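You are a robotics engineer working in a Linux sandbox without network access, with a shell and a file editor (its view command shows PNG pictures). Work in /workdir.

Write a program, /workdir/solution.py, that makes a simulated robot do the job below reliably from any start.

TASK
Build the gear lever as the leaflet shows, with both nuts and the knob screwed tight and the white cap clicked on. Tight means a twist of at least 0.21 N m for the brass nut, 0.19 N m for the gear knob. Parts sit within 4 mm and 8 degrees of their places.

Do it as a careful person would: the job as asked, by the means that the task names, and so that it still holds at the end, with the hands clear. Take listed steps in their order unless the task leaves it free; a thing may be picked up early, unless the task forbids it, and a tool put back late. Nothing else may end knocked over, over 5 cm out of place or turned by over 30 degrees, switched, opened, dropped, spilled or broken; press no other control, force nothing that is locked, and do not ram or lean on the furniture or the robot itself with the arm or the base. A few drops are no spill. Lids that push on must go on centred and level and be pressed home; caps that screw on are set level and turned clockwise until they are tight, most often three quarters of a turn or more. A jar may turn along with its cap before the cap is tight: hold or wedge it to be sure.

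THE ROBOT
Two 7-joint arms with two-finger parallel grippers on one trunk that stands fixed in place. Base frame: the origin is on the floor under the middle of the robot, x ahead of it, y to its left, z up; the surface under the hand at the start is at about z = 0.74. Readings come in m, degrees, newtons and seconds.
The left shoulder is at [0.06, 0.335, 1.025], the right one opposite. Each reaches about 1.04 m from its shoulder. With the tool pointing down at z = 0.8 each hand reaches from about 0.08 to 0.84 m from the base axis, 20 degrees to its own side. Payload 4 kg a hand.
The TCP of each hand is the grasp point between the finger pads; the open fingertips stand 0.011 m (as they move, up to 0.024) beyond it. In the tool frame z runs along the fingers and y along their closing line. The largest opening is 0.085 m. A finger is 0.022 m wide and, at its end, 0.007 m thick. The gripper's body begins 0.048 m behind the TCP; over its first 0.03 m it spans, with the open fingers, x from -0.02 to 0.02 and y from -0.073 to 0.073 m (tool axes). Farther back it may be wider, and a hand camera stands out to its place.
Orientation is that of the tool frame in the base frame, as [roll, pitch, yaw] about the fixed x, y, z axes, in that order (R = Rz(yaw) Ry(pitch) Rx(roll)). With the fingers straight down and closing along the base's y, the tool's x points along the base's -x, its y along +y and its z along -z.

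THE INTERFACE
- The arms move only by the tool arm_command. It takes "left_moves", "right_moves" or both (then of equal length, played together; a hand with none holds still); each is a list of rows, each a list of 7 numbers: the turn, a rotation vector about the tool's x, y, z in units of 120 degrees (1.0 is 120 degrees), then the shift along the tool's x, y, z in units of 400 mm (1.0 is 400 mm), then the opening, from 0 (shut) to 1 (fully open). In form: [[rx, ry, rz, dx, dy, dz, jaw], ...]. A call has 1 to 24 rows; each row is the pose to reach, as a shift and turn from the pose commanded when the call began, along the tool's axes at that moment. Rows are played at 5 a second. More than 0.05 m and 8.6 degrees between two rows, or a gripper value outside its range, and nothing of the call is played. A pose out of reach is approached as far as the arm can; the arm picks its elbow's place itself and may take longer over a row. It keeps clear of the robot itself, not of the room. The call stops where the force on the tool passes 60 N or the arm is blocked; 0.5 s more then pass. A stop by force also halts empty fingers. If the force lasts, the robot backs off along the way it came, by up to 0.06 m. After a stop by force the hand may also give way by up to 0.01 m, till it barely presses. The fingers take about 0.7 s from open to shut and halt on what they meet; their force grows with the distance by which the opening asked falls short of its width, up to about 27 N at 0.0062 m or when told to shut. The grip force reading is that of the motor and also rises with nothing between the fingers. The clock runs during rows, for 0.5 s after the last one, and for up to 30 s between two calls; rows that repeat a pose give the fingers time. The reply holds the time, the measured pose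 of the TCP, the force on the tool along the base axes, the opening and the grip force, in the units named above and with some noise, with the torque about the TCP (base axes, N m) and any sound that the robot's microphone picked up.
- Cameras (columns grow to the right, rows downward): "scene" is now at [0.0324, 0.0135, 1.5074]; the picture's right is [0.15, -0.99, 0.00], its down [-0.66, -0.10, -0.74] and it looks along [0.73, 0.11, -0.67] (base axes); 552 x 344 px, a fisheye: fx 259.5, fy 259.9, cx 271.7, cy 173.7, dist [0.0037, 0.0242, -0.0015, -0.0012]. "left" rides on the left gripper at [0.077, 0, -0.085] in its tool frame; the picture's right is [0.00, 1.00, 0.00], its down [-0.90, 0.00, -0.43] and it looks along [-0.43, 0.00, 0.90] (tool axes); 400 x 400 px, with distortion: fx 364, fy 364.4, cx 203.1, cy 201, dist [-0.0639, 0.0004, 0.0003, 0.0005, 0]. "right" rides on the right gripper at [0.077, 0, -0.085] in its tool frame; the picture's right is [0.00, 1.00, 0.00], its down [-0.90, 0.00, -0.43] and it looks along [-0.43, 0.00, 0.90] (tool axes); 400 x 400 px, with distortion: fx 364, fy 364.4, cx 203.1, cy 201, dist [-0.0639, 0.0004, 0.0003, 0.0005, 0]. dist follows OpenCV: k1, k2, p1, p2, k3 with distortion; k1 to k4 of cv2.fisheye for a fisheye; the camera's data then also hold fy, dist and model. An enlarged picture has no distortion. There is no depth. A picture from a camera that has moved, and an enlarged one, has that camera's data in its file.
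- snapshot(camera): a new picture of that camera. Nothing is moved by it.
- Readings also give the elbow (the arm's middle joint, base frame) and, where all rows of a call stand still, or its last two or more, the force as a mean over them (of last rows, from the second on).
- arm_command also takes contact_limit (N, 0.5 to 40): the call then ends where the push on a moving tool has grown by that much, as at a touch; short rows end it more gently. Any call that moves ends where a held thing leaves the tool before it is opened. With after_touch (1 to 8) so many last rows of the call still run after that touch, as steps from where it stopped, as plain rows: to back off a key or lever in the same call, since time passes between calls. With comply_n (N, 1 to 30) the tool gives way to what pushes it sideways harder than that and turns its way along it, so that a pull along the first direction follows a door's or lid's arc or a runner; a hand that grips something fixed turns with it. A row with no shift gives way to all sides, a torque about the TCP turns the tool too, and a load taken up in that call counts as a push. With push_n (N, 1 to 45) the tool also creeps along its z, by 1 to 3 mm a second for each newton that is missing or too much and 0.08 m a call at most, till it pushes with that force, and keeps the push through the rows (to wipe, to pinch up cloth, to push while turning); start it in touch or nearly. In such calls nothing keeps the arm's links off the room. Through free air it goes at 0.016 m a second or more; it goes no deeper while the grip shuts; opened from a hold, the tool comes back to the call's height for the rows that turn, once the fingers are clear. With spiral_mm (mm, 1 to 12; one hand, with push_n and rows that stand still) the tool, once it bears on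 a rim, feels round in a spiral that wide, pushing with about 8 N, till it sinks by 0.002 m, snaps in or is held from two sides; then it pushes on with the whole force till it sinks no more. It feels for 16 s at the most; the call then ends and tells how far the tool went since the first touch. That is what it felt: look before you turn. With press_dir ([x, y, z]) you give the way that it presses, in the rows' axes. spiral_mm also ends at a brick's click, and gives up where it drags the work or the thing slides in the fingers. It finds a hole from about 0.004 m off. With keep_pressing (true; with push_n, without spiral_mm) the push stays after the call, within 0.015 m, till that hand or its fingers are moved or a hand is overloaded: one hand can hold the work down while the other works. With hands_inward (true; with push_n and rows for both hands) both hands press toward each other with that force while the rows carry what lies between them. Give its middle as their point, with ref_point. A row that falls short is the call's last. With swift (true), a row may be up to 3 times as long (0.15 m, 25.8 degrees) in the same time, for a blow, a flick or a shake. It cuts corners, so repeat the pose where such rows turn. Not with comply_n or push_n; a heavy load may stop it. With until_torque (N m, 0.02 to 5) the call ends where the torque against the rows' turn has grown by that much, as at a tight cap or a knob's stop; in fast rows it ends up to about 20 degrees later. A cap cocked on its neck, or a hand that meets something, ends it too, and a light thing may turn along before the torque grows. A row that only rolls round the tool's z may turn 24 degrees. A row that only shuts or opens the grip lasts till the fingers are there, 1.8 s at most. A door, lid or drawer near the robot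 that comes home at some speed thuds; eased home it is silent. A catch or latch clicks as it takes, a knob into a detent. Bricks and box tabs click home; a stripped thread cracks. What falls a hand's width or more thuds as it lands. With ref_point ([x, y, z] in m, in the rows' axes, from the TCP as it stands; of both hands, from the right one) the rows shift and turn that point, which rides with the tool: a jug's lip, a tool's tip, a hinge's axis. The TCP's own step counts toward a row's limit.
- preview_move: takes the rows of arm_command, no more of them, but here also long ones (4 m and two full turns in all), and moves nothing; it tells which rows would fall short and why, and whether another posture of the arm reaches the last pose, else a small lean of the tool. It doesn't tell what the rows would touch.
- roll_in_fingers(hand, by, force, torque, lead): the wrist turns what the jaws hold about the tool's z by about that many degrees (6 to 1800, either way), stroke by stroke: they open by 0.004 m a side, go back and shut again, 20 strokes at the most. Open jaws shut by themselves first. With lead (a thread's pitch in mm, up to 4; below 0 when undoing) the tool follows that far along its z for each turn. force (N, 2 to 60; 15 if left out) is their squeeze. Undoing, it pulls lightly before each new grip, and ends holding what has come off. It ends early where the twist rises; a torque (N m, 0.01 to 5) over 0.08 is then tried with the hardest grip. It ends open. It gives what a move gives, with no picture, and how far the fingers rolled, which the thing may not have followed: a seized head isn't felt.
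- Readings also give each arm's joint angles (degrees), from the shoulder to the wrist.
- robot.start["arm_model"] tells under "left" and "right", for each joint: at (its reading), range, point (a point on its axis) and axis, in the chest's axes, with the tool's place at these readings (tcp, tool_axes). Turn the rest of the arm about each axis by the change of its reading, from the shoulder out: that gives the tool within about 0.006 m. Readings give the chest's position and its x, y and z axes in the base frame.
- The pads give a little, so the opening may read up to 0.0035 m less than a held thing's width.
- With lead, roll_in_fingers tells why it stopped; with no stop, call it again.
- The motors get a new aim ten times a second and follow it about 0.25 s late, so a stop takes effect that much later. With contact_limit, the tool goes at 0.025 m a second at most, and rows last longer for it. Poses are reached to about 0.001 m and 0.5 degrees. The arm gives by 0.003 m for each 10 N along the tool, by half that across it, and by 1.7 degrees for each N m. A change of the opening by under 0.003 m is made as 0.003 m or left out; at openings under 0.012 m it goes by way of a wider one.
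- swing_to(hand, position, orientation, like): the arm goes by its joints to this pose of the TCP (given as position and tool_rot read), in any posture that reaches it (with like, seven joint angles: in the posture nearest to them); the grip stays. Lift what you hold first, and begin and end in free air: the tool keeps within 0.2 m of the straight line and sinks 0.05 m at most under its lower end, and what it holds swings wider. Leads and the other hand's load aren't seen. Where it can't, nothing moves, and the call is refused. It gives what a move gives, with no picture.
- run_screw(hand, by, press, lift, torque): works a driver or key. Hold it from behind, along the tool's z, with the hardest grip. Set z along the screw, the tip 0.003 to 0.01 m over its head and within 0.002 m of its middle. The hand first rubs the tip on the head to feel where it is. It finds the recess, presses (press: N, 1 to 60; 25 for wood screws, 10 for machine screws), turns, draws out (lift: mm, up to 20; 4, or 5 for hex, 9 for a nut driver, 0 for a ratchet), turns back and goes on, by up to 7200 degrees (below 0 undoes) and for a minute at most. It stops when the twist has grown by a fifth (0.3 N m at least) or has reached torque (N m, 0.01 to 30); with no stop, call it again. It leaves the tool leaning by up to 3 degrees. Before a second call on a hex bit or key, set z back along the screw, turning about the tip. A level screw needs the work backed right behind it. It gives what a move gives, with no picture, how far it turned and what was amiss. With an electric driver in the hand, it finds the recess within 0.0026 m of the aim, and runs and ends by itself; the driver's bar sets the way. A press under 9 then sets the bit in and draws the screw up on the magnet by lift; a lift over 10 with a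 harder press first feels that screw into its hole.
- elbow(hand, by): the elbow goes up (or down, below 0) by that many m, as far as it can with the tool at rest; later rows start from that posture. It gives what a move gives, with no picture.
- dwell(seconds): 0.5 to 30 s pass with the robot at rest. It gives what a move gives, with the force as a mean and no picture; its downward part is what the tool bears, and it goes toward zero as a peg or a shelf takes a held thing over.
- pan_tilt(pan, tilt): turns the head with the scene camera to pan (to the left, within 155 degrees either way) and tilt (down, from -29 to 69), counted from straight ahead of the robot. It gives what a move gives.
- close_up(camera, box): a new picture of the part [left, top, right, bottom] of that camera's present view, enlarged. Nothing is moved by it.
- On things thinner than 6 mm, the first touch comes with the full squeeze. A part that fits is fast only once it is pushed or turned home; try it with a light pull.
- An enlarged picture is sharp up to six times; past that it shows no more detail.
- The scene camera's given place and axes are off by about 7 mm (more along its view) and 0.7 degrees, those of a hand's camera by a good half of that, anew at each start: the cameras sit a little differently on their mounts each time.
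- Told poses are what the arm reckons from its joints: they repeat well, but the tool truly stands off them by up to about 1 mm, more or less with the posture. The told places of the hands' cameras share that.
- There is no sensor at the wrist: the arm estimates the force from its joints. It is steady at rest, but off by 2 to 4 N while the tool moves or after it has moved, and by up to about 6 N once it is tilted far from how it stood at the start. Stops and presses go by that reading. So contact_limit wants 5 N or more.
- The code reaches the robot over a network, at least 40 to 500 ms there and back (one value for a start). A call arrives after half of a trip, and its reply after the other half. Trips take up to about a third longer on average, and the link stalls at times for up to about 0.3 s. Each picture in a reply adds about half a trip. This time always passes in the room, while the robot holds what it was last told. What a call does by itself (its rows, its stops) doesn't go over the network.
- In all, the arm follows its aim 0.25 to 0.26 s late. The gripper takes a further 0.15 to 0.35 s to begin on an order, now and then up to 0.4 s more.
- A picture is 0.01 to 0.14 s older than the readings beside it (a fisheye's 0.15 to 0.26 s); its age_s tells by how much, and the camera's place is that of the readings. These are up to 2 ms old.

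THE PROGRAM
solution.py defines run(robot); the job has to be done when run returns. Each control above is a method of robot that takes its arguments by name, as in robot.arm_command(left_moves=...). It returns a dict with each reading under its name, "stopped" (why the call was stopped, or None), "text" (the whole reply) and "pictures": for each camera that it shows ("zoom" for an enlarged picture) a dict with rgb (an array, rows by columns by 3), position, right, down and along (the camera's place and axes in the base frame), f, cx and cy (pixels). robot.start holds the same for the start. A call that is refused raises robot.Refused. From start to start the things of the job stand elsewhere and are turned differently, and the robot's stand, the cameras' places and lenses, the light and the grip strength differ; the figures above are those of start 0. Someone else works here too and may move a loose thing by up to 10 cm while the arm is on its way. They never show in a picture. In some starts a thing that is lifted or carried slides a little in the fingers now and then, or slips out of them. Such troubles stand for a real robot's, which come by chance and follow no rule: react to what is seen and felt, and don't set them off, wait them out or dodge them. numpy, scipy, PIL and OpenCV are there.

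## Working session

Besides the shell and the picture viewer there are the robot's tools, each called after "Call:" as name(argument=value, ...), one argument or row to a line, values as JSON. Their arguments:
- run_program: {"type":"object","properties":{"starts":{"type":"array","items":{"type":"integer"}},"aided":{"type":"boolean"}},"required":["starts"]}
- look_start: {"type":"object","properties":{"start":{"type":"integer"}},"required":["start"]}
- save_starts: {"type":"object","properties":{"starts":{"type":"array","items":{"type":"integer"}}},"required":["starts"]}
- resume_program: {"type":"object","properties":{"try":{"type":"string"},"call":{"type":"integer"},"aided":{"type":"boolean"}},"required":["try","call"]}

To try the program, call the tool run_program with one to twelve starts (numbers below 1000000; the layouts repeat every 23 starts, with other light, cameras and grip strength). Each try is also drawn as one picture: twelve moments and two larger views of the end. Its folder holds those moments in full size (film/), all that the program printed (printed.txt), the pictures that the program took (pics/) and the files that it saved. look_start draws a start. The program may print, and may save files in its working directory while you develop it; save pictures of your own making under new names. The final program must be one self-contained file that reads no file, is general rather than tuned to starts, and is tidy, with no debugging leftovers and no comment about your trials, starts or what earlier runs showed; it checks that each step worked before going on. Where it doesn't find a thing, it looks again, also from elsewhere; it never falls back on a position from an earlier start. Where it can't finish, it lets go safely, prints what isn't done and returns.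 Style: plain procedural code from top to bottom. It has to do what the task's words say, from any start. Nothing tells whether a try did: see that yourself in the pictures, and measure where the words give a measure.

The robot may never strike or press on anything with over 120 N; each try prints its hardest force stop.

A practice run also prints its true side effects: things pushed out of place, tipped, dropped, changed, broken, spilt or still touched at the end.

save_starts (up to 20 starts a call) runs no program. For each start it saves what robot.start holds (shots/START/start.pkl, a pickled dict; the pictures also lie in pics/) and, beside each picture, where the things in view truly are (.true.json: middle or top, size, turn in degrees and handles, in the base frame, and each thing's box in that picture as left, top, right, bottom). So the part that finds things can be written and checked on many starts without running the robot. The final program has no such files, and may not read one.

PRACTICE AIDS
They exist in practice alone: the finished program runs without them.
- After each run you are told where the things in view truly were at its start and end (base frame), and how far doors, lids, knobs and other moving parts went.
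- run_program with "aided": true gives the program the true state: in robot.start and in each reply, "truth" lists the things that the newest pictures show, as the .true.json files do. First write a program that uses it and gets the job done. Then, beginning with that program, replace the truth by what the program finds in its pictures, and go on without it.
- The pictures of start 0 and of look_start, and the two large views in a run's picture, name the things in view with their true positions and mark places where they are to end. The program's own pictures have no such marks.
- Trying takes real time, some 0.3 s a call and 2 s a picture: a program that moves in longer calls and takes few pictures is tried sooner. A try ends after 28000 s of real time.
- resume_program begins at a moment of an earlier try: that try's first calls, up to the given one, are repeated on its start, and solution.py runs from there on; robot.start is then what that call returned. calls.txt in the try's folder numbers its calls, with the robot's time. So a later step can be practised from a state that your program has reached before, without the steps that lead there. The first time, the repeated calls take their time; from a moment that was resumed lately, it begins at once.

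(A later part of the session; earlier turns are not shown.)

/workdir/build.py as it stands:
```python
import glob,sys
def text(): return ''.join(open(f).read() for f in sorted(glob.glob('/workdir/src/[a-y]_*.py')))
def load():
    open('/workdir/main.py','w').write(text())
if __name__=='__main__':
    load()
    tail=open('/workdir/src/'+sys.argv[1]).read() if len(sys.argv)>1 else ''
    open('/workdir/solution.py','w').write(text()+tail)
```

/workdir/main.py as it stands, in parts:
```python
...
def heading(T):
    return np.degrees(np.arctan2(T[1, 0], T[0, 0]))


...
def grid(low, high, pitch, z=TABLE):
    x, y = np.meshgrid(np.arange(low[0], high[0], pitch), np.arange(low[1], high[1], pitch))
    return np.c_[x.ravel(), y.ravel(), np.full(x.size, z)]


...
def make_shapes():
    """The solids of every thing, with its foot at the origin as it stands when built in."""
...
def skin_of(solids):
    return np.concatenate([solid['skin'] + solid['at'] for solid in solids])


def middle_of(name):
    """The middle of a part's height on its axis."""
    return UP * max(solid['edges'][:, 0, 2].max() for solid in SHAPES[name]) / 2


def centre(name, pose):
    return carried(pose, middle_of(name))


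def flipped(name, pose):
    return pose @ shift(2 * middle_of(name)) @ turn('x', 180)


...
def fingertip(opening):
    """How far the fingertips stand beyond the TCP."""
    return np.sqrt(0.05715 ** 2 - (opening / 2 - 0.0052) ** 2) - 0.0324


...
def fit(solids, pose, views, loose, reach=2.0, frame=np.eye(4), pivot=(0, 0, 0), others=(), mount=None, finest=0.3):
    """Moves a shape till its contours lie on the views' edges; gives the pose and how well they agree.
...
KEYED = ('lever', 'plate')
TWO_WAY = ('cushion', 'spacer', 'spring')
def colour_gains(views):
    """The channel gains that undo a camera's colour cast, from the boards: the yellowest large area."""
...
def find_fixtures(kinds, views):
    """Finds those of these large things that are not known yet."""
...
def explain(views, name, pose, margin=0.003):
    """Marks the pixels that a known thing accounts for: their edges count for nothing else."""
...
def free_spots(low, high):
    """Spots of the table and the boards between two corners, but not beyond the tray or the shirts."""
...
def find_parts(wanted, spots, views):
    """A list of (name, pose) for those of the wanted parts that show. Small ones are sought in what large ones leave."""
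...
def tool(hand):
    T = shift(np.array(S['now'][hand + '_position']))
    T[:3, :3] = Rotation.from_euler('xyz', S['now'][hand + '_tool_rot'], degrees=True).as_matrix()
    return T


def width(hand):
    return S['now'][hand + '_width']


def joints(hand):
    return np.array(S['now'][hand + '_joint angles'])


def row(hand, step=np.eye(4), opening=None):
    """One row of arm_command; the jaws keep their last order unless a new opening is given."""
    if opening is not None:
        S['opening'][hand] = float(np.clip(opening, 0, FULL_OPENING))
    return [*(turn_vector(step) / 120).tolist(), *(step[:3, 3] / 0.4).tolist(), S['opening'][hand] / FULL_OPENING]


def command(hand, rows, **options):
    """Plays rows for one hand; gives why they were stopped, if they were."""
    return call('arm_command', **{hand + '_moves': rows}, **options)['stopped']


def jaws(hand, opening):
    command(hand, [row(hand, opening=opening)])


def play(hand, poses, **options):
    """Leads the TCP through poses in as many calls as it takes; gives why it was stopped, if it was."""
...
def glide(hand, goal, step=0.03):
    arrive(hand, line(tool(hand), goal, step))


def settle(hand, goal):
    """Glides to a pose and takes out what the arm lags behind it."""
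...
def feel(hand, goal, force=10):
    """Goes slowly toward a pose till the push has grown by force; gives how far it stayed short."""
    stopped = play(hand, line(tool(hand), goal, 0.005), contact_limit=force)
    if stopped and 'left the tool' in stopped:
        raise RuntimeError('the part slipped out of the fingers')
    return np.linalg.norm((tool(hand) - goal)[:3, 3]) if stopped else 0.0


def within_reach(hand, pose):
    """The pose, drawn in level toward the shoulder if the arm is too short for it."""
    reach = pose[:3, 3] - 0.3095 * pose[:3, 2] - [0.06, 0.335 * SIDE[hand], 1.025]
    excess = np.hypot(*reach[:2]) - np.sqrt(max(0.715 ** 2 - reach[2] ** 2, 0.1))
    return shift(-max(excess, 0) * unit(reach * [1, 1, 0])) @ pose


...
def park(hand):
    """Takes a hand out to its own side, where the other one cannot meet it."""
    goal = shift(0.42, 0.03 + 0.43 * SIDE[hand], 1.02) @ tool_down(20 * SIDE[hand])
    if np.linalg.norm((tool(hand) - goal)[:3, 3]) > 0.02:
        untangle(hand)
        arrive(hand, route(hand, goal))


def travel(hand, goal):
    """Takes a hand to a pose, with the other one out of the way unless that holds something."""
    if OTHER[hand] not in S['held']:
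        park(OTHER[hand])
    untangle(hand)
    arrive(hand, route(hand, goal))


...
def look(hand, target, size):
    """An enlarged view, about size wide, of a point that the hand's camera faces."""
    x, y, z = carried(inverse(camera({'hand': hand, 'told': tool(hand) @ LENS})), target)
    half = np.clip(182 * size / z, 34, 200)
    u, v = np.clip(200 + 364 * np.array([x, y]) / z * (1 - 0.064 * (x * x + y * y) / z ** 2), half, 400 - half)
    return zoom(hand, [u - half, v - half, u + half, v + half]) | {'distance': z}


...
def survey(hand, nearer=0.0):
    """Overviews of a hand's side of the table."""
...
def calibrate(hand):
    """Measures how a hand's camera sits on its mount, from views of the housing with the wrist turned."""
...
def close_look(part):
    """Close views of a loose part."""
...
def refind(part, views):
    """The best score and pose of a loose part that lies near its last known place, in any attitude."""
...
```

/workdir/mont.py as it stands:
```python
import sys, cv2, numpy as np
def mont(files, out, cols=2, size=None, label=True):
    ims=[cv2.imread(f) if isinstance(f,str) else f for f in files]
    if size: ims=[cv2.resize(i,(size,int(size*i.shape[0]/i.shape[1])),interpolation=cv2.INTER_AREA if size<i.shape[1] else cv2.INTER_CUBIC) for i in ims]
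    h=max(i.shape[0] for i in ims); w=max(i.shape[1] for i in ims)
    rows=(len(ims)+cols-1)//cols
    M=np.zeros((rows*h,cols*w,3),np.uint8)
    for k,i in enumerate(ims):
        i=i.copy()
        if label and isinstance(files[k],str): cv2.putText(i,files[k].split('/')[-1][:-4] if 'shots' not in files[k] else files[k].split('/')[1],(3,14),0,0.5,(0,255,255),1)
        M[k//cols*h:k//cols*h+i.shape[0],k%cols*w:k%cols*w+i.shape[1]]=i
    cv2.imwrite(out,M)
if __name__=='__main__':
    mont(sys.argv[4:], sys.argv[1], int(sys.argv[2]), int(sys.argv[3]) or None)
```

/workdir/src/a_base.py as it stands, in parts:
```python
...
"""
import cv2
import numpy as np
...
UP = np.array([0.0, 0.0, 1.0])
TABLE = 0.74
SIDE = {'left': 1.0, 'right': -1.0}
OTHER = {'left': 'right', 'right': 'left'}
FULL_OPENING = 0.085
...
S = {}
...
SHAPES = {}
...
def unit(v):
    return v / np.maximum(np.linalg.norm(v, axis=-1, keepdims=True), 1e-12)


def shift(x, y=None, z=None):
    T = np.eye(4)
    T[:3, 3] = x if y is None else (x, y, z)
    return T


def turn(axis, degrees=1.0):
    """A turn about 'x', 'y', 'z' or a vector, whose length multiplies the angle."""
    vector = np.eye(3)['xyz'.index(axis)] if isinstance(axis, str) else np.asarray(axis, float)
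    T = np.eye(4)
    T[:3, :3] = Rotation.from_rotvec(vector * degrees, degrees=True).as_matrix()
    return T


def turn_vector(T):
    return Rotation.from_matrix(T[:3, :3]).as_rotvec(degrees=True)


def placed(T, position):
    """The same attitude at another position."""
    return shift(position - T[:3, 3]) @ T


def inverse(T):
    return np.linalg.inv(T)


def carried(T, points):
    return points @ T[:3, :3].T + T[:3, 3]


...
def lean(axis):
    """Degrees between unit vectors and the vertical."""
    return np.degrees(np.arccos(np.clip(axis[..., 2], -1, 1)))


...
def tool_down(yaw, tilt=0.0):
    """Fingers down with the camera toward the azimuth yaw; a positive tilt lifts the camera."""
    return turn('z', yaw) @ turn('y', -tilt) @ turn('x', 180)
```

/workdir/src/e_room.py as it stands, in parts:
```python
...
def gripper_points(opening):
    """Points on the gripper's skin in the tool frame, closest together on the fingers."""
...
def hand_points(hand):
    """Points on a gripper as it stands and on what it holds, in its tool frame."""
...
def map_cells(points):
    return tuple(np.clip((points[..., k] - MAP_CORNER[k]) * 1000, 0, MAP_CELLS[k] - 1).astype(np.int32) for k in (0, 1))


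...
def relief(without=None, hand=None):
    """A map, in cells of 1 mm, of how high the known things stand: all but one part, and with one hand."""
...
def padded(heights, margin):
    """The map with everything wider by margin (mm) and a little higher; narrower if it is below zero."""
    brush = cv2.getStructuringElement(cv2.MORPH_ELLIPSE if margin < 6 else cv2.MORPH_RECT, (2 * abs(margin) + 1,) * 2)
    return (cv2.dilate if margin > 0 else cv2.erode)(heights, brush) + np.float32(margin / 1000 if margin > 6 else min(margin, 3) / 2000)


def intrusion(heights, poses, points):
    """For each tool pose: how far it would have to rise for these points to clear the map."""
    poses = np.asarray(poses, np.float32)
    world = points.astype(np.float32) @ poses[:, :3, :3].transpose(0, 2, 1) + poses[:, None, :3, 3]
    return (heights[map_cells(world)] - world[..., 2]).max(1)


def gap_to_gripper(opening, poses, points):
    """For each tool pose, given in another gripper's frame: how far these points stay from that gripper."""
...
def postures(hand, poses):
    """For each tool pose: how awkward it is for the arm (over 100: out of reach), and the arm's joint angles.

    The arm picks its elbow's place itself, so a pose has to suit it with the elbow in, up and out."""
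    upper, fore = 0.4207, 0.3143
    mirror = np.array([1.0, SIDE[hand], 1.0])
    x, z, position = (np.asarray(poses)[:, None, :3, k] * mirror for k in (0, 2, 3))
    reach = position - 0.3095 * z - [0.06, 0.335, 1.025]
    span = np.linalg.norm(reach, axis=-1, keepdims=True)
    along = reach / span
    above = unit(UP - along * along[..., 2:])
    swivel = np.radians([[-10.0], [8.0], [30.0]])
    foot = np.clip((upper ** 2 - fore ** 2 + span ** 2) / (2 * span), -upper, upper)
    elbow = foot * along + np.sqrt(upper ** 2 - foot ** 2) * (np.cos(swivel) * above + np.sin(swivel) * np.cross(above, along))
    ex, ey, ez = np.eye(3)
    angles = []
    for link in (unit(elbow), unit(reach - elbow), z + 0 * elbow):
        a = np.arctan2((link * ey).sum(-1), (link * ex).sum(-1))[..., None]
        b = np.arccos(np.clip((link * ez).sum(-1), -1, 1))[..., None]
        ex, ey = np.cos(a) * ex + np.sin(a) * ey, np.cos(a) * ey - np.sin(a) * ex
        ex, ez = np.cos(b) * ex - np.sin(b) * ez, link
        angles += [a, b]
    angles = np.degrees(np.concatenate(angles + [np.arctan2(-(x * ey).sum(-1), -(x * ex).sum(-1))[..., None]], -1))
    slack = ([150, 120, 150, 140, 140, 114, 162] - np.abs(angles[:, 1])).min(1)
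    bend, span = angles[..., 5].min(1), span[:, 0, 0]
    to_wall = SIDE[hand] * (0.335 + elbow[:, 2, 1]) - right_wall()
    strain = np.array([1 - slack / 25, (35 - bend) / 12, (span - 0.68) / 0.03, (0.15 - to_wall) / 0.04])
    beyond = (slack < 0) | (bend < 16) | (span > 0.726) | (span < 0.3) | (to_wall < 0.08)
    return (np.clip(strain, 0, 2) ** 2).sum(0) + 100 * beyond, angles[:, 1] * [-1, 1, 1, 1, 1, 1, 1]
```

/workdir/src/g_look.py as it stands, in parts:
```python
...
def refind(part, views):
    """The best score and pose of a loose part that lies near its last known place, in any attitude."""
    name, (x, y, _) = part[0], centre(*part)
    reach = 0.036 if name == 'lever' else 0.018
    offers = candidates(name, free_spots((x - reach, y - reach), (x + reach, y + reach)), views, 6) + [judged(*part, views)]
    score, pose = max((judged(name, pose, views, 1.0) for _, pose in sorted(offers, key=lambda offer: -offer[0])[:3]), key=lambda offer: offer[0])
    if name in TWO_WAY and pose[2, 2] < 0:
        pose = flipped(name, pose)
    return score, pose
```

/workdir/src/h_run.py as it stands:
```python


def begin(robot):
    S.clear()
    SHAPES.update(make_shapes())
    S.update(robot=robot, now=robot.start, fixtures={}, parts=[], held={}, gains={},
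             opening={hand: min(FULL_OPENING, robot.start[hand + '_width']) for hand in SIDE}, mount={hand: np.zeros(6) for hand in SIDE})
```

```bash
cd /workdir
git init -q . 2>/dev/null; printf 'runs\nshots\n*.pkl\n__pycache__\npics\nstart0\n' > .gitignore; git add -A >/dev/null 2>&1; git -c user.name=x -c user.email=x@x commit -qm base; rm src/h_run.py
cat > src/h_grip.py <<'E'


# ---------------------------------------------------------------- choosing grips

# A step of the leaflet, in m: the part and its place along the housing; the height of its foot when it is seated, when
# it is just put on and when it is clear of its guide; and how far it may be left to slide down by itself.
Step = namedtuple('Step', 'name x seated put_on clear slide')
STEPS = [Step(name, *np.array(sizes) / 1000) for name, *sizes in (
    ('cream seat', 0, 38, 38, 46, 0), ('lever', 0, 16, 16, 60, 0), ('blue seat', 0, 55, 55, 173, 55), ('cushion', 0, 72, 72, 173, 55),
    ('spacer', -54, 45, 45, 109, 20), ('spacer', 54, 45, 45, 109, 20), ('plate', 0, 82, 82, 173, 13),
    ('nut', -54, 88, 95.3, 109, 0), ('nut', 54, 88, 95.3, 109, 0), ('boot', 0, 88, 88, 173, 20), ('collar', 0, 120, 120, 173, 20),
    ('spring', 0, 136, 136, 173, 15), ('knob', 0, 155, 164, 173, 0), ('cap', 0, 189, 189, 200, 0))]
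# The widest band of each part, where it is gripped: from and to which height it runs, and its width.
BANDS = {name: np.array(sizes) / 1000 for name, *sizes in (
    ('cream seat', 1, 16, 40), ('lever', 58, 138, 11.6), ('blue seat', 1, 16, 40), ('cushion', 1, 8, 38), ('spacer', 1, 36, 16),
    ('plate', 6, 17, 30), ('nut', 4.7, 14.3, 28), ('boot', 1, 9, 48), ('collar', 12.6, 15.4, 34), ('spring', 0, 18, 17),
    ('knob', 20, 26, 43), ('cap', 0, 9.7, 30))}
# Degrees that a part is turned as it is put in: till the tang meets its slot, or to start the thread.
SWEEPS = {'lever': 195, 'nut': 90, 'knob': 90}
TURNS = np.array([turn('z', -15 * i) for i in range(24)])
# What it costs to set a part down and grip it anew, and to pass it to the other hand.
SET_DOWN, HAND_OVER = 12.0, 20.0


def slant_of(grip):
    """Degrees between a part's axis and the gripper's; a grip is the tool's pose in the part's frame."""
    return lean(-grip[:3, 2])


def grips(name):
    """Grips that pinch a part's band, each after its cost: that of scant contact, or of a long part's pull."""
    if ('grips', name) not in S:
        low, high, across = BANDS[name]
        tip, band, found = fingertip(across), UP * np.linspace(low, high, 60)[:, None], []
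        for height in np.linspace(low, high, 2 + max(1, round((high - low) / 0.014)))[1:-1]:
            for slant in range(-165, 181, 15):
                for bite in (-0.002, 0.0, 0.002, 0.004, 0.006, 0.009):
                    grip = shift(0, 0, height) @ tool_down(0, slant) @ shift(0, 0, bite - tip)
                    x, _, z = carried(inverse(grip), band).T
                    contact = [((abs(x) < 0.011 - slip) & (z < tip - slip) & (z > tip - 0.0375)).mean() * (high - low) for slip in (0.001, 0.003)]
                    gap = gap_to_gripper(across + 0.01, [inverse(grip)], skin_of(SHAPES[name][-1 if name == 'plate' else 0:]))[0]
                    if contact[0] > 0.0015 and gap > 0.003:
                        pull = abs(height - 0.065) / 0.015 * (abs(slant) > 30) + 0.08 / contact[0] if name == 'lever' else 0.0
                        found.append((sum(0.008 / (length + 0.002) for length in contact) + pull, grip))
        S['grips', name] = found
    return S['grips', name]


def open_points(name, clearance):
    """Points on the gripper opened round a part, but as far ahead as its fingers reach when they are shut on it."""
    across = BANDS[name][2]
    return gripper_points(across + 2 * clearance) + UP * (fingertip(across) - fingertip(across + 2 * clearance))


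def place_of(step, foot):
    return S['fixtures']['housing'] @ shift(step.x, 0, foot)


def lookout(pose):
    """A pose from which the camera sees past what the hand holds onto the spot under the given pose."""
    return shift(UP * 0.02 - 0.035 * unit(pose[:3, 0] * [1, 1, 0])) @ pose


def turn_costs(hand, step, foot, grip, sweep, rooms):
    """For each of TURNS of a grip round a part's place: the cost of working there and on clockwise by sweep.

    rooms: a map that the gripper has to clear and a wider one that it had better clear."""
    poses = place_of(step, foot) @ TURNS @ grip
    raised = shift(0, 0, step.clear - foot) @ poses
    near, far = (intrusion(room, poses, open_points(step.name, 0.005)) for room in rooms)
    cost = np.maximum(postures(hand, poses)[0], postures(hand, raised)[0]) + 100 * (near > step.slide) + 30 * np.maximum(near, 0)
    cost += 2 * (far > max(near.min() + 0.012, step.slide)) + (slant_of(grip) / (9 if sweep else 12)) ** 2
    sight = np.minimum(postures(hand, [lookout(pose) for pose in raised])[0], 4)
    return np.max([np.roll(cost, -i) for i in range(sweep // 15 + 1)], 0) + sight


def detour(name, grip):
    """The cost of getting on with a grip that doesn't serve to put the part in."""
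    if name != 'lever' and slant_of(grip) < 53 and carried(grip, open_points(name, 0.005))[:, 2].min() > -0.002:
        return SET_DOWN + slant_of(grip) / 30
    return HAND_OVER + 100 * (slant_of(grip) < 70)


def onward_costs(hand, step, rooms):
    """All grips round a part, and for each the cost of getting the part to its place with this hand."""
    costs = []
    for cost, grip in grips(step.name):
        direct = np.full(len(TURNS), np.inf)
        if slant_of(grip) < 35:
            direct = turn_costs(hand, step, step.put_on, grip, SWEEPS.get(step.name, 0), rooms)
            direct = np.minimum(direct, np.roll(direct, len(TURNS) // 2) if step.name == 'plate' else direct.min())
        costs.append(cost + np.minimum(direct, detour(step.name, grip)))
    return np.concatenate([TURNS @ grip for _, grip in grips(step.name)]), np.concatenate(costs)


def choose_pick(part, step):
    """The best way to pick up a loose part: the hand, the part's pose, the grip and the fingers' clearance."""
    name, pose = part
    others, heights = relief(part), relief()
    rooms = padded(others, 3), padded(others, 8)
    offers = {hand: onward_costs(hand, step, rooms) for hand in SIDE}
    every_grip = offers['left'][0]
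    best = (100.0,)
    for pose in (pose, flipped(name, pose))[:1 + (name in TWO_WAY)]:
        poses = pose @ every_grip
        tilt = lean(-poses[:, :3, 2])
        usable = np.flatnonzero((tilt < 80) & (np.abs(poses[:, 2, 1]) < 0.45))
        poses = poses[usable]
        costs = np.array([offers[hand][1][usable] + np.maximum(*(postures(hand, shift(0, 0, z) @ poses)[0] for z in (0, 0.06)))
                          for hand in SIDE]) + (tilt[usable] / 35) ** 2 + 6 * np.abs(poses[:, 2, 1])
        costs += [tried_before(hand, poses) for hand in SIDE]
        for clearance, margin, penalty in ((0.009, 5, 0), (0.007, 3, 1), (0.005, 2, 3), (0.004, 1, 6), (0.003, 0, 14), (0.003, -2, 30)):
            room, order = padded(heights, margin), np.argsort(costs.min(0))
            for batch in np.array_split(order, len(order) // 100 + 1):
                batch = batch[costs[:, batch].min(0) + penalty < best[0]]
                clear = batch[intrusion(room, poses[batch], open_points(name, clearance)) < 0] if len(batch) else batch
                if len(clear):
                    i = clear[0]
                    best = costs[:, i].min() + penalty, list(SIDE)[costs[:, i].argmin()], pose, every_grip[usable[i]], clearance
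    if len(best) == 1:
        raise RuntimeError(f'there is no room to grip the {name}')
    return best[1:]


def tried_before(hand, poses):
    """A cost for tool poses that are like those at which this hand failed to grip."""
    cost = np.zeros(len(poses))
    for side, pose in S['failed']:
        alike = (np.abs(poses[:, :3, 1] @ pose[:3, 1]) > 0.9) & (np.linalg.norm(poses[:, :3, 3] - pose[:3, 3], axis=1) < 0.015)
        cost += 6 * alike * (side == hand)
    return cost


# ---------------------------------------------------------------- picking up and passing on

def holds(hand, name):
    """Whether the fingers stand as far apart as this part's band keeps them; the boot gives way."""
    return -0.004 - 0.007 * (name == 'boot') < width(hand) - BANDS[name][2] < 0.003


def rise(hand, by):
    glide(hand, shift(0, 0, by) @ tool(hand), 0.02)


def part_views(hand, name, pose):
    """Sharp views of a part in front of a hand."""
    focus = carried(pose, UP * 0.04) if name == 'lever' else centre(name, pose)
    return [look(hand, focus, 0.075)] + [look(hand, centre(name, pose), 0.19) for _ in range(name in KEYED)]


def pinched(name, grip):
    """The point of a part's axis that lies between the pads."""
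    low, high, across = BANDS[name]
    return UP * np.clip(carried(grip, UP * (fingertip(across) - 0.006))[2], low, high)


def body(name):
    """A part's solids as they are matched with pictures: without the lever's tang, whose spin is not known."""
    return SHAPES[name][:1 if name == 'lever' else None]


def measure_grip(hand):
    """Makes sure that a hand still holds its part, and measures how that sits in the fingers."""
    name, held = S['held'][hand]
    if not holds(hand, name):
        del S['held'][hand]
        raise RuntimeError(f'the {name} slipped out of the fingers')
    guess, pivot = tool(hand) @ held, pinched(name, inverse(held))
    views = part_views(hand, name, guess)
    kept = fit(body(name), guess, views, (2, 1, 0.1, 0.3, 0.3, 2), 1.5, tool(hand), pivot)
    slid = max((fit(body(name), guess, views, (5, 1, 5, 2, 15, 5), reach, tool(hand), pivot) for reach in (2.0, 5.0)), key=lambda found: found[1])
    pose, _ = slid if slid[1] > kept[1] + 0.03 else kept
    S['held'][hand] = name, inverse(tool(hand)) @ pose


def take(hand, name, pose, grip, clearance, way):
    """Looks at a part, comes at it along a way and shuts the fingers on it; backs off where that fails."""
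    across = BANDS[name][2]
    back = max(0.05, 0.035 + ((carried(pose, skin_of(SHAPES[name])) - carried(pose, pinched(name, grip))) @ -way).max() * (slant_of(grip) < 35))
    S['opening'][hand] = across + 2 * clearance
    travel(hand, within_reach(hand, shift(-back * way) @ pose @ grip))
    pose, score = fit(body(name), pose, part_views(hand, name, pose), (4, 4, 0.1, 1, 1, 2), 3.0, pivot=pinched(name, grip))
    if score < 0.15:
        raise RuntimeError(f'the {name} is no longer where it was')
    goal = pose @ grip
    settle(hand, shift((0.02 - back) * way) @ goal)
    short = feel(hand, goal)
    if short < 0.004:
        if short:
            glide(hand, shift(-0.001 * way) @ tool(hand))
        jaws(hand, 0.0)
    if short >= 0.004 or not holds(hand, name):
        S['failed'].append((hand, goal))
        jaws(hand, across + 2 * clearance)
        glide(hand, shift(-back * way) @ goal, 0.02)
        raise RuntimeError(f'the fingers missed the {name}')
    S['held'][hand] = name, inverse(tool(hand)) @ pose


def pick_up(part, step):
    hand, pose, grip, clearance = choose_pick(part, step)
    take(hand, part[0], pose, grip, clearance, -UP)
    S['parts'] = [other for other in S['parts'] if other is not part]
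    rise(hand, 0.045)


def let_go(hand, clearance=0.005):
    name, held = S['held'].pop(hand)
    jaws(hand, BANDS[name][2] + 2 * clearance)
    return name, tool(hand) @ held


def set_down(hand, attitude=np.eye(4)):
    """Stands a held part on the free table in front of the boards, where either hand can reach it."""
    name, held = S['held'][hand]
    skin = carried(attitude, skin_of(SHAPES[name]))
    spots = grid((0.36, -0.12), (0.47, 0.13), 0.04, TABLE - skin[:, 2].min())
    poses = np.concatenate([shift(spot) @ TURNS[::2] @ attitude @ inverse(held) for spot in spots])
    points, heights = hand_points(hand), relief()
    lowest = intrusion(heights, poses, open_points(name, 0.005)) + 0.001
    cost, angles = postures(hand, poses)
    cost += postures(hand, shift(0, 0, 0.07) @ poses)[0] + np.abs(angles - joints(hand)).max(1) / 100 + 300 * np.maximum(lowest, 0)
    cost += np.repeat(10 * np.linalg.norm(spots[:, :2] - [0.42, 0], axis=1) + 50 * (padded(heights, 60)[map_cells(spots)] > TABLE + 0.061), 12)
    cost += 100 * np.maximum(0, intrusion(padded(heights, 15), poses, points) - 0.02)
    goal = shift(0, 0, max(-0.001, lowest[cost.argmin()])) @ poses[cost.argmin()]
    travel(hand, shift(0, 0, 0.025) @ goal)
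    feel(hand, goal, 8)
    S['parts'].insert(0, let_go(hand))
    rise(hand, 0.06)


def choose_meeting(giver, step):
    """How to pass a part on: the giver's tool pose, and the taker's grip."""
    taker, (name, held), heights = OTHER[giver], S['held'][giver], relief()
    offers, costs = onward_costs(taker, step, (padded(heights, 3), padded(heights, 8)))
    order = np.argsort(costs)[:(costs < 100).sum()]
    options = []
    for batch in np.array_split(order, len(order) // 48 + 1):
        gaps = np.minimum(*(gap_to_gripper(BANDS[name][2] + 0.01, held @ offers[batch], open_points(name, c)[::2]) for c in (0, 0.007)))
        gaps = np.maximum(gaps, np.minimum(0.003, gap_to_gripper(BANDS[name][2], held @ offers[batch], open_points(name, 0)[::2])))
        options += [(costs[i] + 0.02 / gap, offers[i]) for i, gap in zip(batch, gaps) if gap > 0.002]
        if len(options) > 60:
            break
    attitudes = np.concatenate([turn('z', azimuth) @ turn('y', tilt) @ TURNS for tilt in (0, 30, 60, 90) for azimuth in range(0, 360, 45 if tilt else 360)])
    stands = shift(0.44, 0.0, 0.9) @ attitudes @ shift(-pinched(name, inverse(held)))
    room, away = padded(heights, 20), shift(0, 0, -0.12)
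    given = stands @ inverse(held)
    strain = postures(giver, given)[0] + postures(giver, given @ away)[0] + lean(stands[:, :3, 2]) / (10 if name == 'lever' else 60)
    stands, given, strain = (v[np.argsort(strain)[:150]] for v in (stands, given, strain))
    strain += 100 * (intrusion(room, given, hand_points(giver)) > 0)
    best = (100.0,)
    for cost, grip in options:
        taken = stands @ grip
        total = cost + strain + postures(taker, taken)[0] + postures(taker, taken @ away)[0] + 100 * (taken[:, 2, 2] > 0.01)
        total += np.maximum(0, 10 * SIDE[taker] * taken[:, 1, 2]) + np.maximum(0, 10 * SIDE[giver] * given[:, 1, 2])
        if total.min() < best[0]:
            best = total.min(), given[total.argmin()], grip
    if len(best) == 1:
        raise RuntimeError(f'there is no way to pass the {name} on')
    return best[1:]


def hand_over(giver, step):
    taker = OTHER[giver]
    given, grip = choose_meeting(giver, step)
    travel(giver, given)
    measure_grip(giver)
    name, held = S['held'][giver]
    pose = tool(giver) @ held
    take(taker, name, pose, grip, 0.007, (pose @ grip)[:3, 2])
    let_go(giver)
    glide(giver, tool(giver) @ shift(0, 0, -0.12), 0.02)
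E
cat > src/i_job.py <<'E'


# ---------------------------------------------------------------- knowing where things are

def get_bearings(nearer):
    """Finds the housing with each hand and calibrates its camera on it; then finds all other things."""
    views = []
    for hand in SIDE:
        own = survey(hand, nearer)
        S['gains'][hand] = colour_gains(own)
        find_fixtures(['housing'], own)
        if 'housing' not in S['fixtures']:
            raise RuntimeError('the housing is not to be seen')
        calibrate(hand)
        views += own
    take_stock(views, [step.name for step in STEPS])


def take_stock(views, wanted):
    """Finds the large things that are not known yet, and the wanted parts."""
    find_fixtures(['housing', 'board', 'board', 'tray', 'leaflet', 'shirts'], views)
    for name, pose in S['fixtures'].items():
        explain(views, name, pose, 0.0015 if 'board' in name else 0.004)
    S['parts'] = find_parts(wanted, free_spots((0.26, -0.7), (0.95, 0.65)), views)


def search(nearer, spare=()):
    """Looks over the whole table anew. spare: parts of which more candidates are wanted than there are."""
    views = [view for hand in SIDE for view in survey(hand, nearer)]
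    before, S['fixtures'] = S['fixtures'], {}
    wanted = [step.name for step in STEPS if step not in S['built']]
    for name, _ in S['held'].values():
        wanted.remove(name)
    take_stock(views, wanted + list(spare))
    S['fixtures'] = before | S['fixtures']
    if S['fixtures']['housing'][:3, 0] @ before['housing'][:3, 0] < 0:
        S['fixtures']['housing'] = S['fixtures']['housing'] @ turn('z', 180)


def locate(name):
    """A loose part of this kind with its pose from close by. If none is where it was, the table is searched again."""
    for round_, (enough, nearer) in enumerate(((0.36, 0.0), (0.3, 0.2), (0.22, 0.06), (0.18, None))):
        for part in [part for part in S['parts'] if part[0] == name]:
            score, pose = refind(part, close_look(part))
            S['parts'] = [other for other in S['parts'] if other is not part]
            if score > enough:
                S['parts'].insert(0, (name, pose))
                return S['parts'][0]
        if nearer is not None:
            search(nearer, [name] * (round_ + 1))
    raise LookupError(f'the {name} is nowhere to be found')


def note_built(step, foot):
    """Counts a part with the housing from now on."""
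    S['built'][step] = foot
    SHAPES['housing'] = SHAPES['bare housing'] + [solid | {'at': solid['at'] + [step.x, 0, foot]}
                                                  for step, foot in S['built'].items() for solid in SHAPES[step.name]]


def surroundings(step, foot, but=()):
    """The solids of the housing and of the other parts in it, in the frame of a step's part."""
    placed_solids = [(solid, 0.0, 0.0) for solid in SHAPES['bare housing']]
    placed_solids += [(solid, other.x, z) for other, z in S['built'].items() if other != step and other.name not in but for solid in SHAPES[other.name]]
    return [solid | {'at': solid['at'] + [x - step.x, 0, z - foot]} for solid, x, z in placed_solids]


def find_housing(hand):
    """Measures the housing's pose with the camera of the hand that is to work on it."""
    pose = S['fixtures']['housing']
    view = look(hand, carried(pose, UP * 0.05), 0.2)
    pose, score = fit(SHAPES['housing'], pose, [view], (5, 5, 0.01, 0.01, 0.01, 3), 4.0)
    if score < 0.3:
        search(0.0)
        raise RuntimeError('the housing was not where it had been')
    S['fixtures']['housing'] = pose


def aim(hand, step):
    """The pose for a part just put on, in line with the top of its guide; the lever has some play."""
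    find_housing(hand)
    place = place_of(step, step.put_on)
    if step.x or step.name == 'plate' or step.clear < 0.1:
        return place
    guide = next(other for other in STEPS if other.name == ('knob' if step.name == 'cap' else 'lever'))
    pose, top = place_of(guide, guide.seated), 2 * middle_of(guide.name)
    view = look(hand, carried(pose, top - UP * 0.01), 0.06)
    pose, _ = fit(body(guide.name), pose, [view], (0.01, 0.01, 0.01, 2, 2, 0.01), 2.5, pivot=UP * (0.045 - guide.seated), others=surroundings(guide, guide.seated))
    return placed(place, np.r_[carried(pose, top)[:2], place[2, 3]])


def sighted(hand, step, foot):
    """How well a part shows at about this height in its place, and how far (m) above that it is."""
    place = place_of(step, foot)
    views = part_views(hand, step.name, place)
    pose, score = fit(body(step.name), place, views, (2, 2, 2, 2, 2, 1), 2.0, pivot=middle_of(step.name), others=surroundings(step, foot))
    return score, (centre(step.name, pose) - centre(step.name, place))[2]


def check(hand, step, foot):
    """Makes sure by sight that a part sits in its place."""
    score, above = sighted(hand, step, foot)
    if score < 0.15 or abs(above) > 0.004:
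        raise RuntimeError(f'the {step.name} does not show in its place')


# ---------------------------------------------------------------- putting parts in

def seating(hand, step):
    """The cost of putting a held part in as it is gripped, and the best turn for that round its axis."""
    grip, heights = inverse(S['held'][hand][1]), relief()
    costs = turn_costs(hand, step, step.put_on, grip, SWEEPS.get(step.name, 0), (padded(heights, 1), padded(heights, 8)))
    costs += np.abs(postures(hand, place_of(step, step.clear) @ TURNS @ grip)[1][:, 6] - joints(hand)[6]) / 200 + 100 * (slant_of(grip) > 40)
    if step.name == 'plate':
        costs[np.arange(len(TURNS)) % 12 > 0] = np.inf
    return costs.min(), TURNS[costs.argmin()]


def downward(hand):
    """Straight down in the tool's axes."""
    return (-tool(hand)[2, :3]).tolist()


def round_axis(pose, axis_point, degrees):
    """A pose turned clockwise round the vertical through a point."""
    return shift(axis_point) @ turn('z', -degrees) @ shift(-axis_point) @ pose


def turn_held(hand, degrees, **options):
    """Turns a held part clockwise round its own axis."""
    start = tool(hand)
    foot = (start @ S['held'][hand][1])[:3, 3]
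    return play(hand, [round_axis(start, foot, degrees * (i + 1) / np.ceil(degrees / 8)) for i in range(int(np.ceil(degrees / 8)))], **options)


def find_slot(hand):
    """Turns the lever under a light push till its tang drops into the slot."""
    for _ in range(SWEEPS['lever'] // 39):
        turn_held(hand, 39, push_n=6, press_dir=downward(hand))
        if (tool(hand) @ S['held'][hand][1])[2, 3] < TABLE + 0.031:
            break


def lower(hand, step, goal):
    """Lowers a held part till the tool is as low as the goal; where it catches, it is felt into its opening."""
    for attempt in range(4):
        short = feel(hand, shift(0, 0, goal[2, 3] - tool(hand)[2, 3]) @ tool(hand))
        if short < 0.0035:
            return True
        if step.name == 'lever' and attempt == 0:
            find_slot(hand)
        elif attempt < 3:
            command(hand, [row(hand)] * 2, push_n=10, spiral_mm=4, press_dir=downward(hand))
    return False


def put_in(hand, step, spin):
    """Carries a held part over its place, lines it up, lowers it, lets go and looks at it."""
    name, heights = step.name, relief()
    station = lookout(place_of(step, step.clear) @ spin @ inverse(S['held'][hand][1]))
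    station = shift(0, 0, max(0.0, intrusion(padded(heights, 10), [station], hand_points(hand))[0])) @ station
    travel(hand, within_reach(hand, station))
    measure_grip(hand)
    goal = aim(hand, step) @ spin @ inverse(S['held'][hand][1])
    above = shift(0, 0, step.clear - step.put_on) @ goal
    glide(hand, within_reach(hand, placed(above, np.r_[above[:2, 3], max(tool(hand)[2, 3], above[2, 3])])), 0.02)
    settle(hand, above)
    lowest = np.clip(intrusion(padded(relief(), 3), [goal], open_points(name, 0.005))[0], -0.001, step.slide)
    if not lower(hand, step, shift(0, 0, lowest) @ goal):
        rise(hand, above[2, 3] - tool(hand)[2, 3])
        raise RuntimeError(f'the {name} does not go in')
    if name in ('nut', 'knob'):
        turn_held(hand, SWEEPS[name])
    let_go(hand)
    note_built(step, step.put_on)
    rise(hand, max(0.03, above[2, 3] - tool(hand)[2, 3] + 0.015))
    check(hand, step, step.put_on)


def fit_part(step):
    """Fetches a step's part, grips it anew or passes it on till a hand can put it in, and puts it in."""
    for _ in range(8):
        if not S['held']:
            pick_up(locate(step.name), step)
        hand, = S['held']
        measure_grip(hand)
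        cost, spin = seating(hand, step)
        other_way = detour(step.name, inverse(S['held'][hand][1]))
        if cost < min(other_way + 6, 100):
            return put_in(hand, step, spin)
        if other_way < HAND_OVER:
            set_down(hand)
        else:
            hand_over(hand, step)
    raise RuntimeError(f'no grip on the {step.name} serves to put it in')


# ---------------------------------------------------------------- screwing and pressing

def go_to_work(step, choices, opening):
    """Brings the handier hand down to a part in its place. choices: (cost, grip, sweep). Gives hand, sweep and tool pose."""
    heights = relief()
    rooms = padded(heights, 3), padded(heights, 8)
    offers = [(cost + turn_cost, hand, spin @ grip, sweep) for cost, grip, sweep in choices for hand in SIDE
              for spin, turn_cost in zip(TURNS, turn_costs(hand, step, step.seated, grip, sweep, rooms))]
    cost, hand, grip, sweep = min(offers, key=lambda offer: offer[0])
    if cost > 100:
        raise RuntimeError(f'no hand reaches the {step.name}')
    S['opening'][hand] = opening
    height = step.put_on + 2 * middle_of(step.name)[2] + 0.012 - carried(grip, UP * fingertip(opening))[2]
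    travel(hand, within_reach(hand, shift(0, 0, 0.015) @ place_of(step, height) @ grip))
    find_housing(hand)
    settle(hand, place_of(step, height) @ grip)
    return hand, sweep, place_of(step, step.seated) @ grip


def stroke(hand, start, axis_point, sweep):
    """Rows that turn the tool from a pose clockwise round a vertical axis, or back."""
    if lean(-start[:3, 2]) < 2:
        return [row(hand, turn('z', sweep * share)) for share in np.linspace(0, 1, abs(sweep) // 24 + 2)[1:]]
    return [row(hand, inverse(start) @ round_axis(start, axis_point, sweep * share)) for share in np.linspace(0, 1, abs(sweep) // 8 + 2)[1:]]


def tighten(step):
    """Screws a part down stroke by stroke till the twist at the strokes' ends says that it is tight."""
    across = BANDS[step.name][2]
    choices = [(cost + 270 / sweep, grip, sweep) for cost, grip in grips(step.name) if slant_of(grip) < 35
               for sweep in (90, 180)[:1 + (slant_of(grip) < 2)]]
    hand, sweep, start = go_to_work(step, choices, across + 0.009)
    if feel(hand, start) > 0.003:
        rise(hand, 0.04)
        raise RuntimeError(f'the fingers do not get round the {step.name}')
    axis_point, twists = place_of(step, 0)[:3, 3], []
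    while len(twists) < 3 or np.mean(twists[-3:]) < TIGHT[step.name] or min(twists[-3:]) < 0.5 * TIGHT[step.name]:
        if len(twists) * sweep > 9 * 360:
            break
        rows = [row(hand, opening=SQUEEZE[step.name])] + stroke(hand, start, axis_point, sweep)
        command(hand, rows + rows[-1:])
        gripped, twist = holds(hand, step.name), S['now'][hand + '_torque'][2]
        jaws(hand, across + 0.009)
        twists.append((twist - S['now'][hand + '_torque'][2]) * gripped)
        command(hand, stroke(hand, round_axis(start, axis_point, sweep), axis_point, -sweep))
        if np.linalg.norm((tool(hand) - start)[:3, 3]) > 0.0012 or np.linalg.norm(turn_vector(inverse(start) @ tool(hand))) > 3:
            settle(hand, start)
    rise(hand, 0.05)
    note_built(step, step.seated)
    check(hand, step, step.seated)
    if len(twists) * sweep > 9 * 360:
        raise RuntimeError(f'the {step.name} does not get tight')


def click(step):
    """Presses the cap home with the shut fingertips."""
    top = shift(2 * middle_of(step.name) + UP * 0.006)
    choices = [(0.0, top @ tool_down(0, slant) @ shift(0, 0, -fingertip(0.0)), 0) for slant in (0, -12, 12, -20, 20)]
    hand, _, goal = go_to_work(step, choices, 0.0)
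    feel(hand, shift(0, 0, -0.008) @ goal)
    command(hand, [row(hand)] * 8, push_n=32, press_dir=downward(hand))
    rise(hand, 0.05)
    jaws(hand, 0.06)
    check(hand, step, step.seated)


TIGHT = {'nut': 0.21, 'knob': 0.25}
SQUEEZE = {'nut': 0.0, 'knob': 0.0385}


# ---------------------------------------------------------------- the job

def persist(action, *arguments, attempts=6):
    """Does something, and begins it anew where it goes wrong."""
    for _ in range(attempts):
        try:
            return action(*arguments)
        except RuntimeError as trouble:
            print(f'Trouble: {trouble}.')
            S['held'] = {hand: held for hand, held in S['held'].items() if holds(hand, held[0])}
    raise LookupError('it went wrong again and again')


def begin(robot):
    S.clear()
    SHAPES.update(make_shapes())
    SHAPES['bare housing'] = SHAPES['housing']
    S.update(robot=robot, now=robot.start, fixtures={}, parts=[], built={}, held={}, failed=[], gains={},
             opening={hand: min(FULL_OPENING, robot.start[hand + '_width']) for hand in SIDE}, mount={hand: np.zeros(6) for hand in SIDE})


def do_step(step):
    persist(fit_part, step)
    if step.name in TIGHT:
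        persist(tighten, step, attempts=3)
    if step.name == 'cap':
        persist(click, step, attempts=3)


def run(robot):
    begin(robot)
    get_bearings(0.0)
    for step in STEPS:
        do_step(step)
    for hand in SIDE:
        park(hand)
E
sed -i 's/^import cv2$/from collections import namedtuple\n\nimport cv2/' src/a_base.py
python3 - <<'E'
import re
p='/workdir/src/e_room.py'; s=open(p).read()
s=s.replace("(span - 0.68) / 0.03","(span - 0.68) / 0.023")
open(p,'w').write(s)
E
python3 build.py && python3 -c "import main"
```

```text
bash: git: command not found
```

```bash
cd /workdir; mkdir -p bak; cp -r src bak/src_0400; ls /tmp/res*.pkl; cat > /tmp/p1.py <<'E'
import sys; sys.path.insert(0,'/workdir')
from dbg import *
cv2.setNumThreads(1)
R=pickle.load(open('/tmp/res0.pkl','rb'))+pickle.load(open('/tmp/res1.pkl','rb'))
out={}
for s,n,sc,pose,t,_,f,_ in R:
    if s not in out:
        D=pickle.load(open(f,'rb')); fx=D['fixtures']
        if s in(1,7): del fx['shirts']
        out[s]=dict(fixtures=fx,parts=[])
    out[s]['parts'].append((n,pose))
pickle.dump(out,open('/workdir/scenes.pkl','wb')); print({s:len(o['parts']) for s,o in out.items()})
E
python3 /tmp/p1.py
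```

```text
/tmp/res0.pkl
/tmp/res1.pkl
{3: 13, 0: 14, 10: 14, 7: 7, 9: 14, 1: 12, 5: 9, 8: 14}
```

```bash
cd /workdir; python3 - <<'E'
p='/workdir/src/g_look.py'; s=open(p).read()
s=s.replace("""    if name in TWO_WAY and pose[2, 2] < 0:
        pose = flipped(name, pose)
    return score, pose
""","""    return score, tidied(name, pose)


def tidied(name, pose):
    \"\"\"A part's pose with its y level if it is round, and flat on the table, a board or its rails if it nearly is.\"\"\"
    if name in TWO_WAY and pose[2, 2] < 0:
        pose = flipped(name, pose)
    if name != 'plate':
        pose = placed(turn('z', np.degrees(np.arctan2(pose[1, 2], pose[0, 2]))) @ turn('y', lean(pose[:3, 2])), pose[:3, 3])
    floor = min(TABLE + np.array([0, 0.01, 0.018]), key=lambda z: abs(z - pose[2, 3]))
    if lean(pose[:3, 2]) < 3.5 and abs(floor - pose[2, 3]) < 0.003:
        pose = placed(turn('z', heading(pose)), np.r_[centre(name, pose)[:2], floor])
    return pose
""")
open(p,'w').write(s)
E
cat > /tmp/p2.py <<'E'
import sys; sys.path.insert(0,'/workdir')
from dbg import *
cv2.setNumThreads(1)
SC=pickle.load(open('/workdir/scenes.pkl','rb'))
class R: start=pickle.load(open('/workdir/shots/0/start.pkl','rb'))
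for s in map(int,sys.argv[1].split(',')):
    begin(R); S['fixtures']=SC[s]['fixtures']; S['parts']=[(n,tidied(n,p)) for n,p in SC[s]['parts']]
    print('start',s)
    for step in STEPS:
        c=[p for p in S['parts'] if p[0]==step.name]
        if c and (len(sys.argv)<3 or step.name in sys.argv[2].split(',')):
            t=time.time()
            try:
                hand,pose,grip,cl=choose_pick(c[0],step); T=pose@grip
                S['held']={hand:(step.name,inverse(grip))}; 
                cost,spin=seating(hand,step); d=detour(step.name,grip)
                msg='%-10s tilt%4.0f %-5s slant%4.0f lean%3.0f h%4.1f cl%.0f seat %.1f det %.0f'%(step.name,lean(pose[:3,2]),hand,slant_of(grip),lean(-T[:3,2]),carried(grip,UP*fingertip(BANDS[step.name][2]))[2]*1000,cl*1000,cost,d)
                S['parts']=[p for p in S['parts'] if p is not c[0]]
                for k in range(3):
                  if cost>min(d+6,100) and d>=HAND_OVER:
                    given,g2=choose_meeting(hand,step); P=given@inverse(grip); hand=OTHER[hand]; grip=g2; S['held']={hand:(step.name,inverse(grip))}
                    cost,spin=seating(hand,step); d=detour(step.name,grip)
                    msg+='\n     -> meet axis %s giver z %s taker z %s slant %.0f h%.0f seat %.1f'%(P[:3,2].round(1),given[:3,2].round(1),(P@g2)[:3,2].round(1),slant_of(g2),carried(grip,UP*fingertip(BANDS[step.name][2]))[2]*1000,cost)
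                print(msg,'%.1fs'%(time.time()-t))
            except RuntimeError as e: print(step.name,e)
            S['held']={}
        if c: S['parts']=[p for p in S['parts'] if p is not c[0]]
        note_built(step,step.seated)
E
export OMP_NUM_THREADS=1 OPENBLAS_NUM_THREADS=1; python3 /tmp/p2.py 0 > /tmp/o1 2>&1 & sleep 1; python3 /tmp/p2.py 3 >/tmp/o2 2>&1; wait; cat /tmp/o1 /tmp/o2
```

```text
start 0
cream seat tilt   0 left  slant   0 lean  0 h 6.5 cl9 seat 0.5 det 12 0.3s
lever      tilt  95 left  slant 105 lean 10 h71.0 cl9 seat 452.6 det 20
     -> meet axis [0. 0. 1.] giver z [ 0.3 -0.9  0.3] taker z [ 0.  0. -1.] slant 0 h104 seat 1.6 1.5s
blue seat  tilt   0 left  slant  15 lean 15 h 4.6 cl9 seat 5.1 det 12 0.3s
cushion    tilt   0 left  slant   0 lean  0 h 2.5 cl9 seat 3.8 det 12 0.3s
spacer     tilt   0 left  slant  15 lean 15 h15.6 cl9 seat 4.6 det 12 0.6s
spacer     tilt   0 left  slant   0 lean  0 h 6.7 cl9 seat 2.3 det 12 0.5s
plate      tilt   0 left  slant  15 lean 15 h11.5 cl9 seat 4.6 det 12 0.3s
nut        tilt   0 right slant   0 lean  0 h 3.5 cl9 seat 0.7 det 12 0.3s
nut        tilt   0 right slant   0 lean  0 h 3.5 cl9 seat 3.8 det 12 0.2s
boot       tilt   0 right slant   0 lean  0 h 3.0 cl9 seat 2.3 det 12 0.3s
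collar     tilt   0 right slant   0 lean  0 h 5.0 cl9 seat 1.9 det 12 0.2s
spring     tilt   0 right slant   0 lean  0 h 3.0 cl9 seat 3.9 det 12 0.3s
knob       tilt 133 right slant 150 lean 17 h28.2 cl7 seat 591.5 det 20
     -> meet axis [0.  0.9 0.5] giver z [-0.2  1.   0.1] taker z [-0.  -0.9 -0.5] slant 0 h14 seat 3.7 0.5s
cap        tilt   0 right slant   0 lean  0 h 2.8 cl9 seat 3.2 det 12 0.3s
start 3
cream seat tilt   0 left  slant   0 lean  0 h 6.5 cl9 seat 0.3 det 12 0.3s
lever      tilt   0 left  slant   0 lean  0 h103.7 cl9 seat 1.3 det 120 0.9s
blue seat  tilt   0 left  slant   0 lean  0 h 2.5 cl9 seat 4.1 det 12 0.3s
cushion    tilt   0 left  slant   0 lean  0 h 2.5 cl9 seat 1.5 det 12 0.3s
spacer     tilt  87 left  slant  30 lean 57 h 7.5 cl9 seat 8.6 det 13 0.5s
spacer     tilt   0 left  slant  15 lean 15 h14.6 cl9 seat 4.0 det 12 0.5s
plate      tilt  15 left  slant   0 lean 15 h 9.5 cl9 seat 3.3 det 12 0.3s
nut        tilt  89 right slant 105 lean 16 h11.1 cl9 seat 442.0 det 20
     -> meet axis [-0.  0.  1.] giver z [-0.   1.   0.3] taker z [ 0. -0. -1.] slant 0 h4 seat 1.3 0.6s
nut        tilt  41 right slant  45 lean  4 h 9.5 cl9 seat 237.0 det 14 0.2s
boot       tilt   0 right slant  15 lean 15 h 5.0 cl9 seat 2.6 det 12 0.3s
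collar     tilt   0 right slant  15 lean 15 h 5.3 cl9 seat 2.0 det 12 0.2s
knob       tilt  66 left  slant  30 lean 37 h19.5 cl9 seat 112.6 det 13 0.3s
cap        tilt   0 right slant  15 lean 15 h 4.9 cl9 seat 4.0 det 12 0.3s
```

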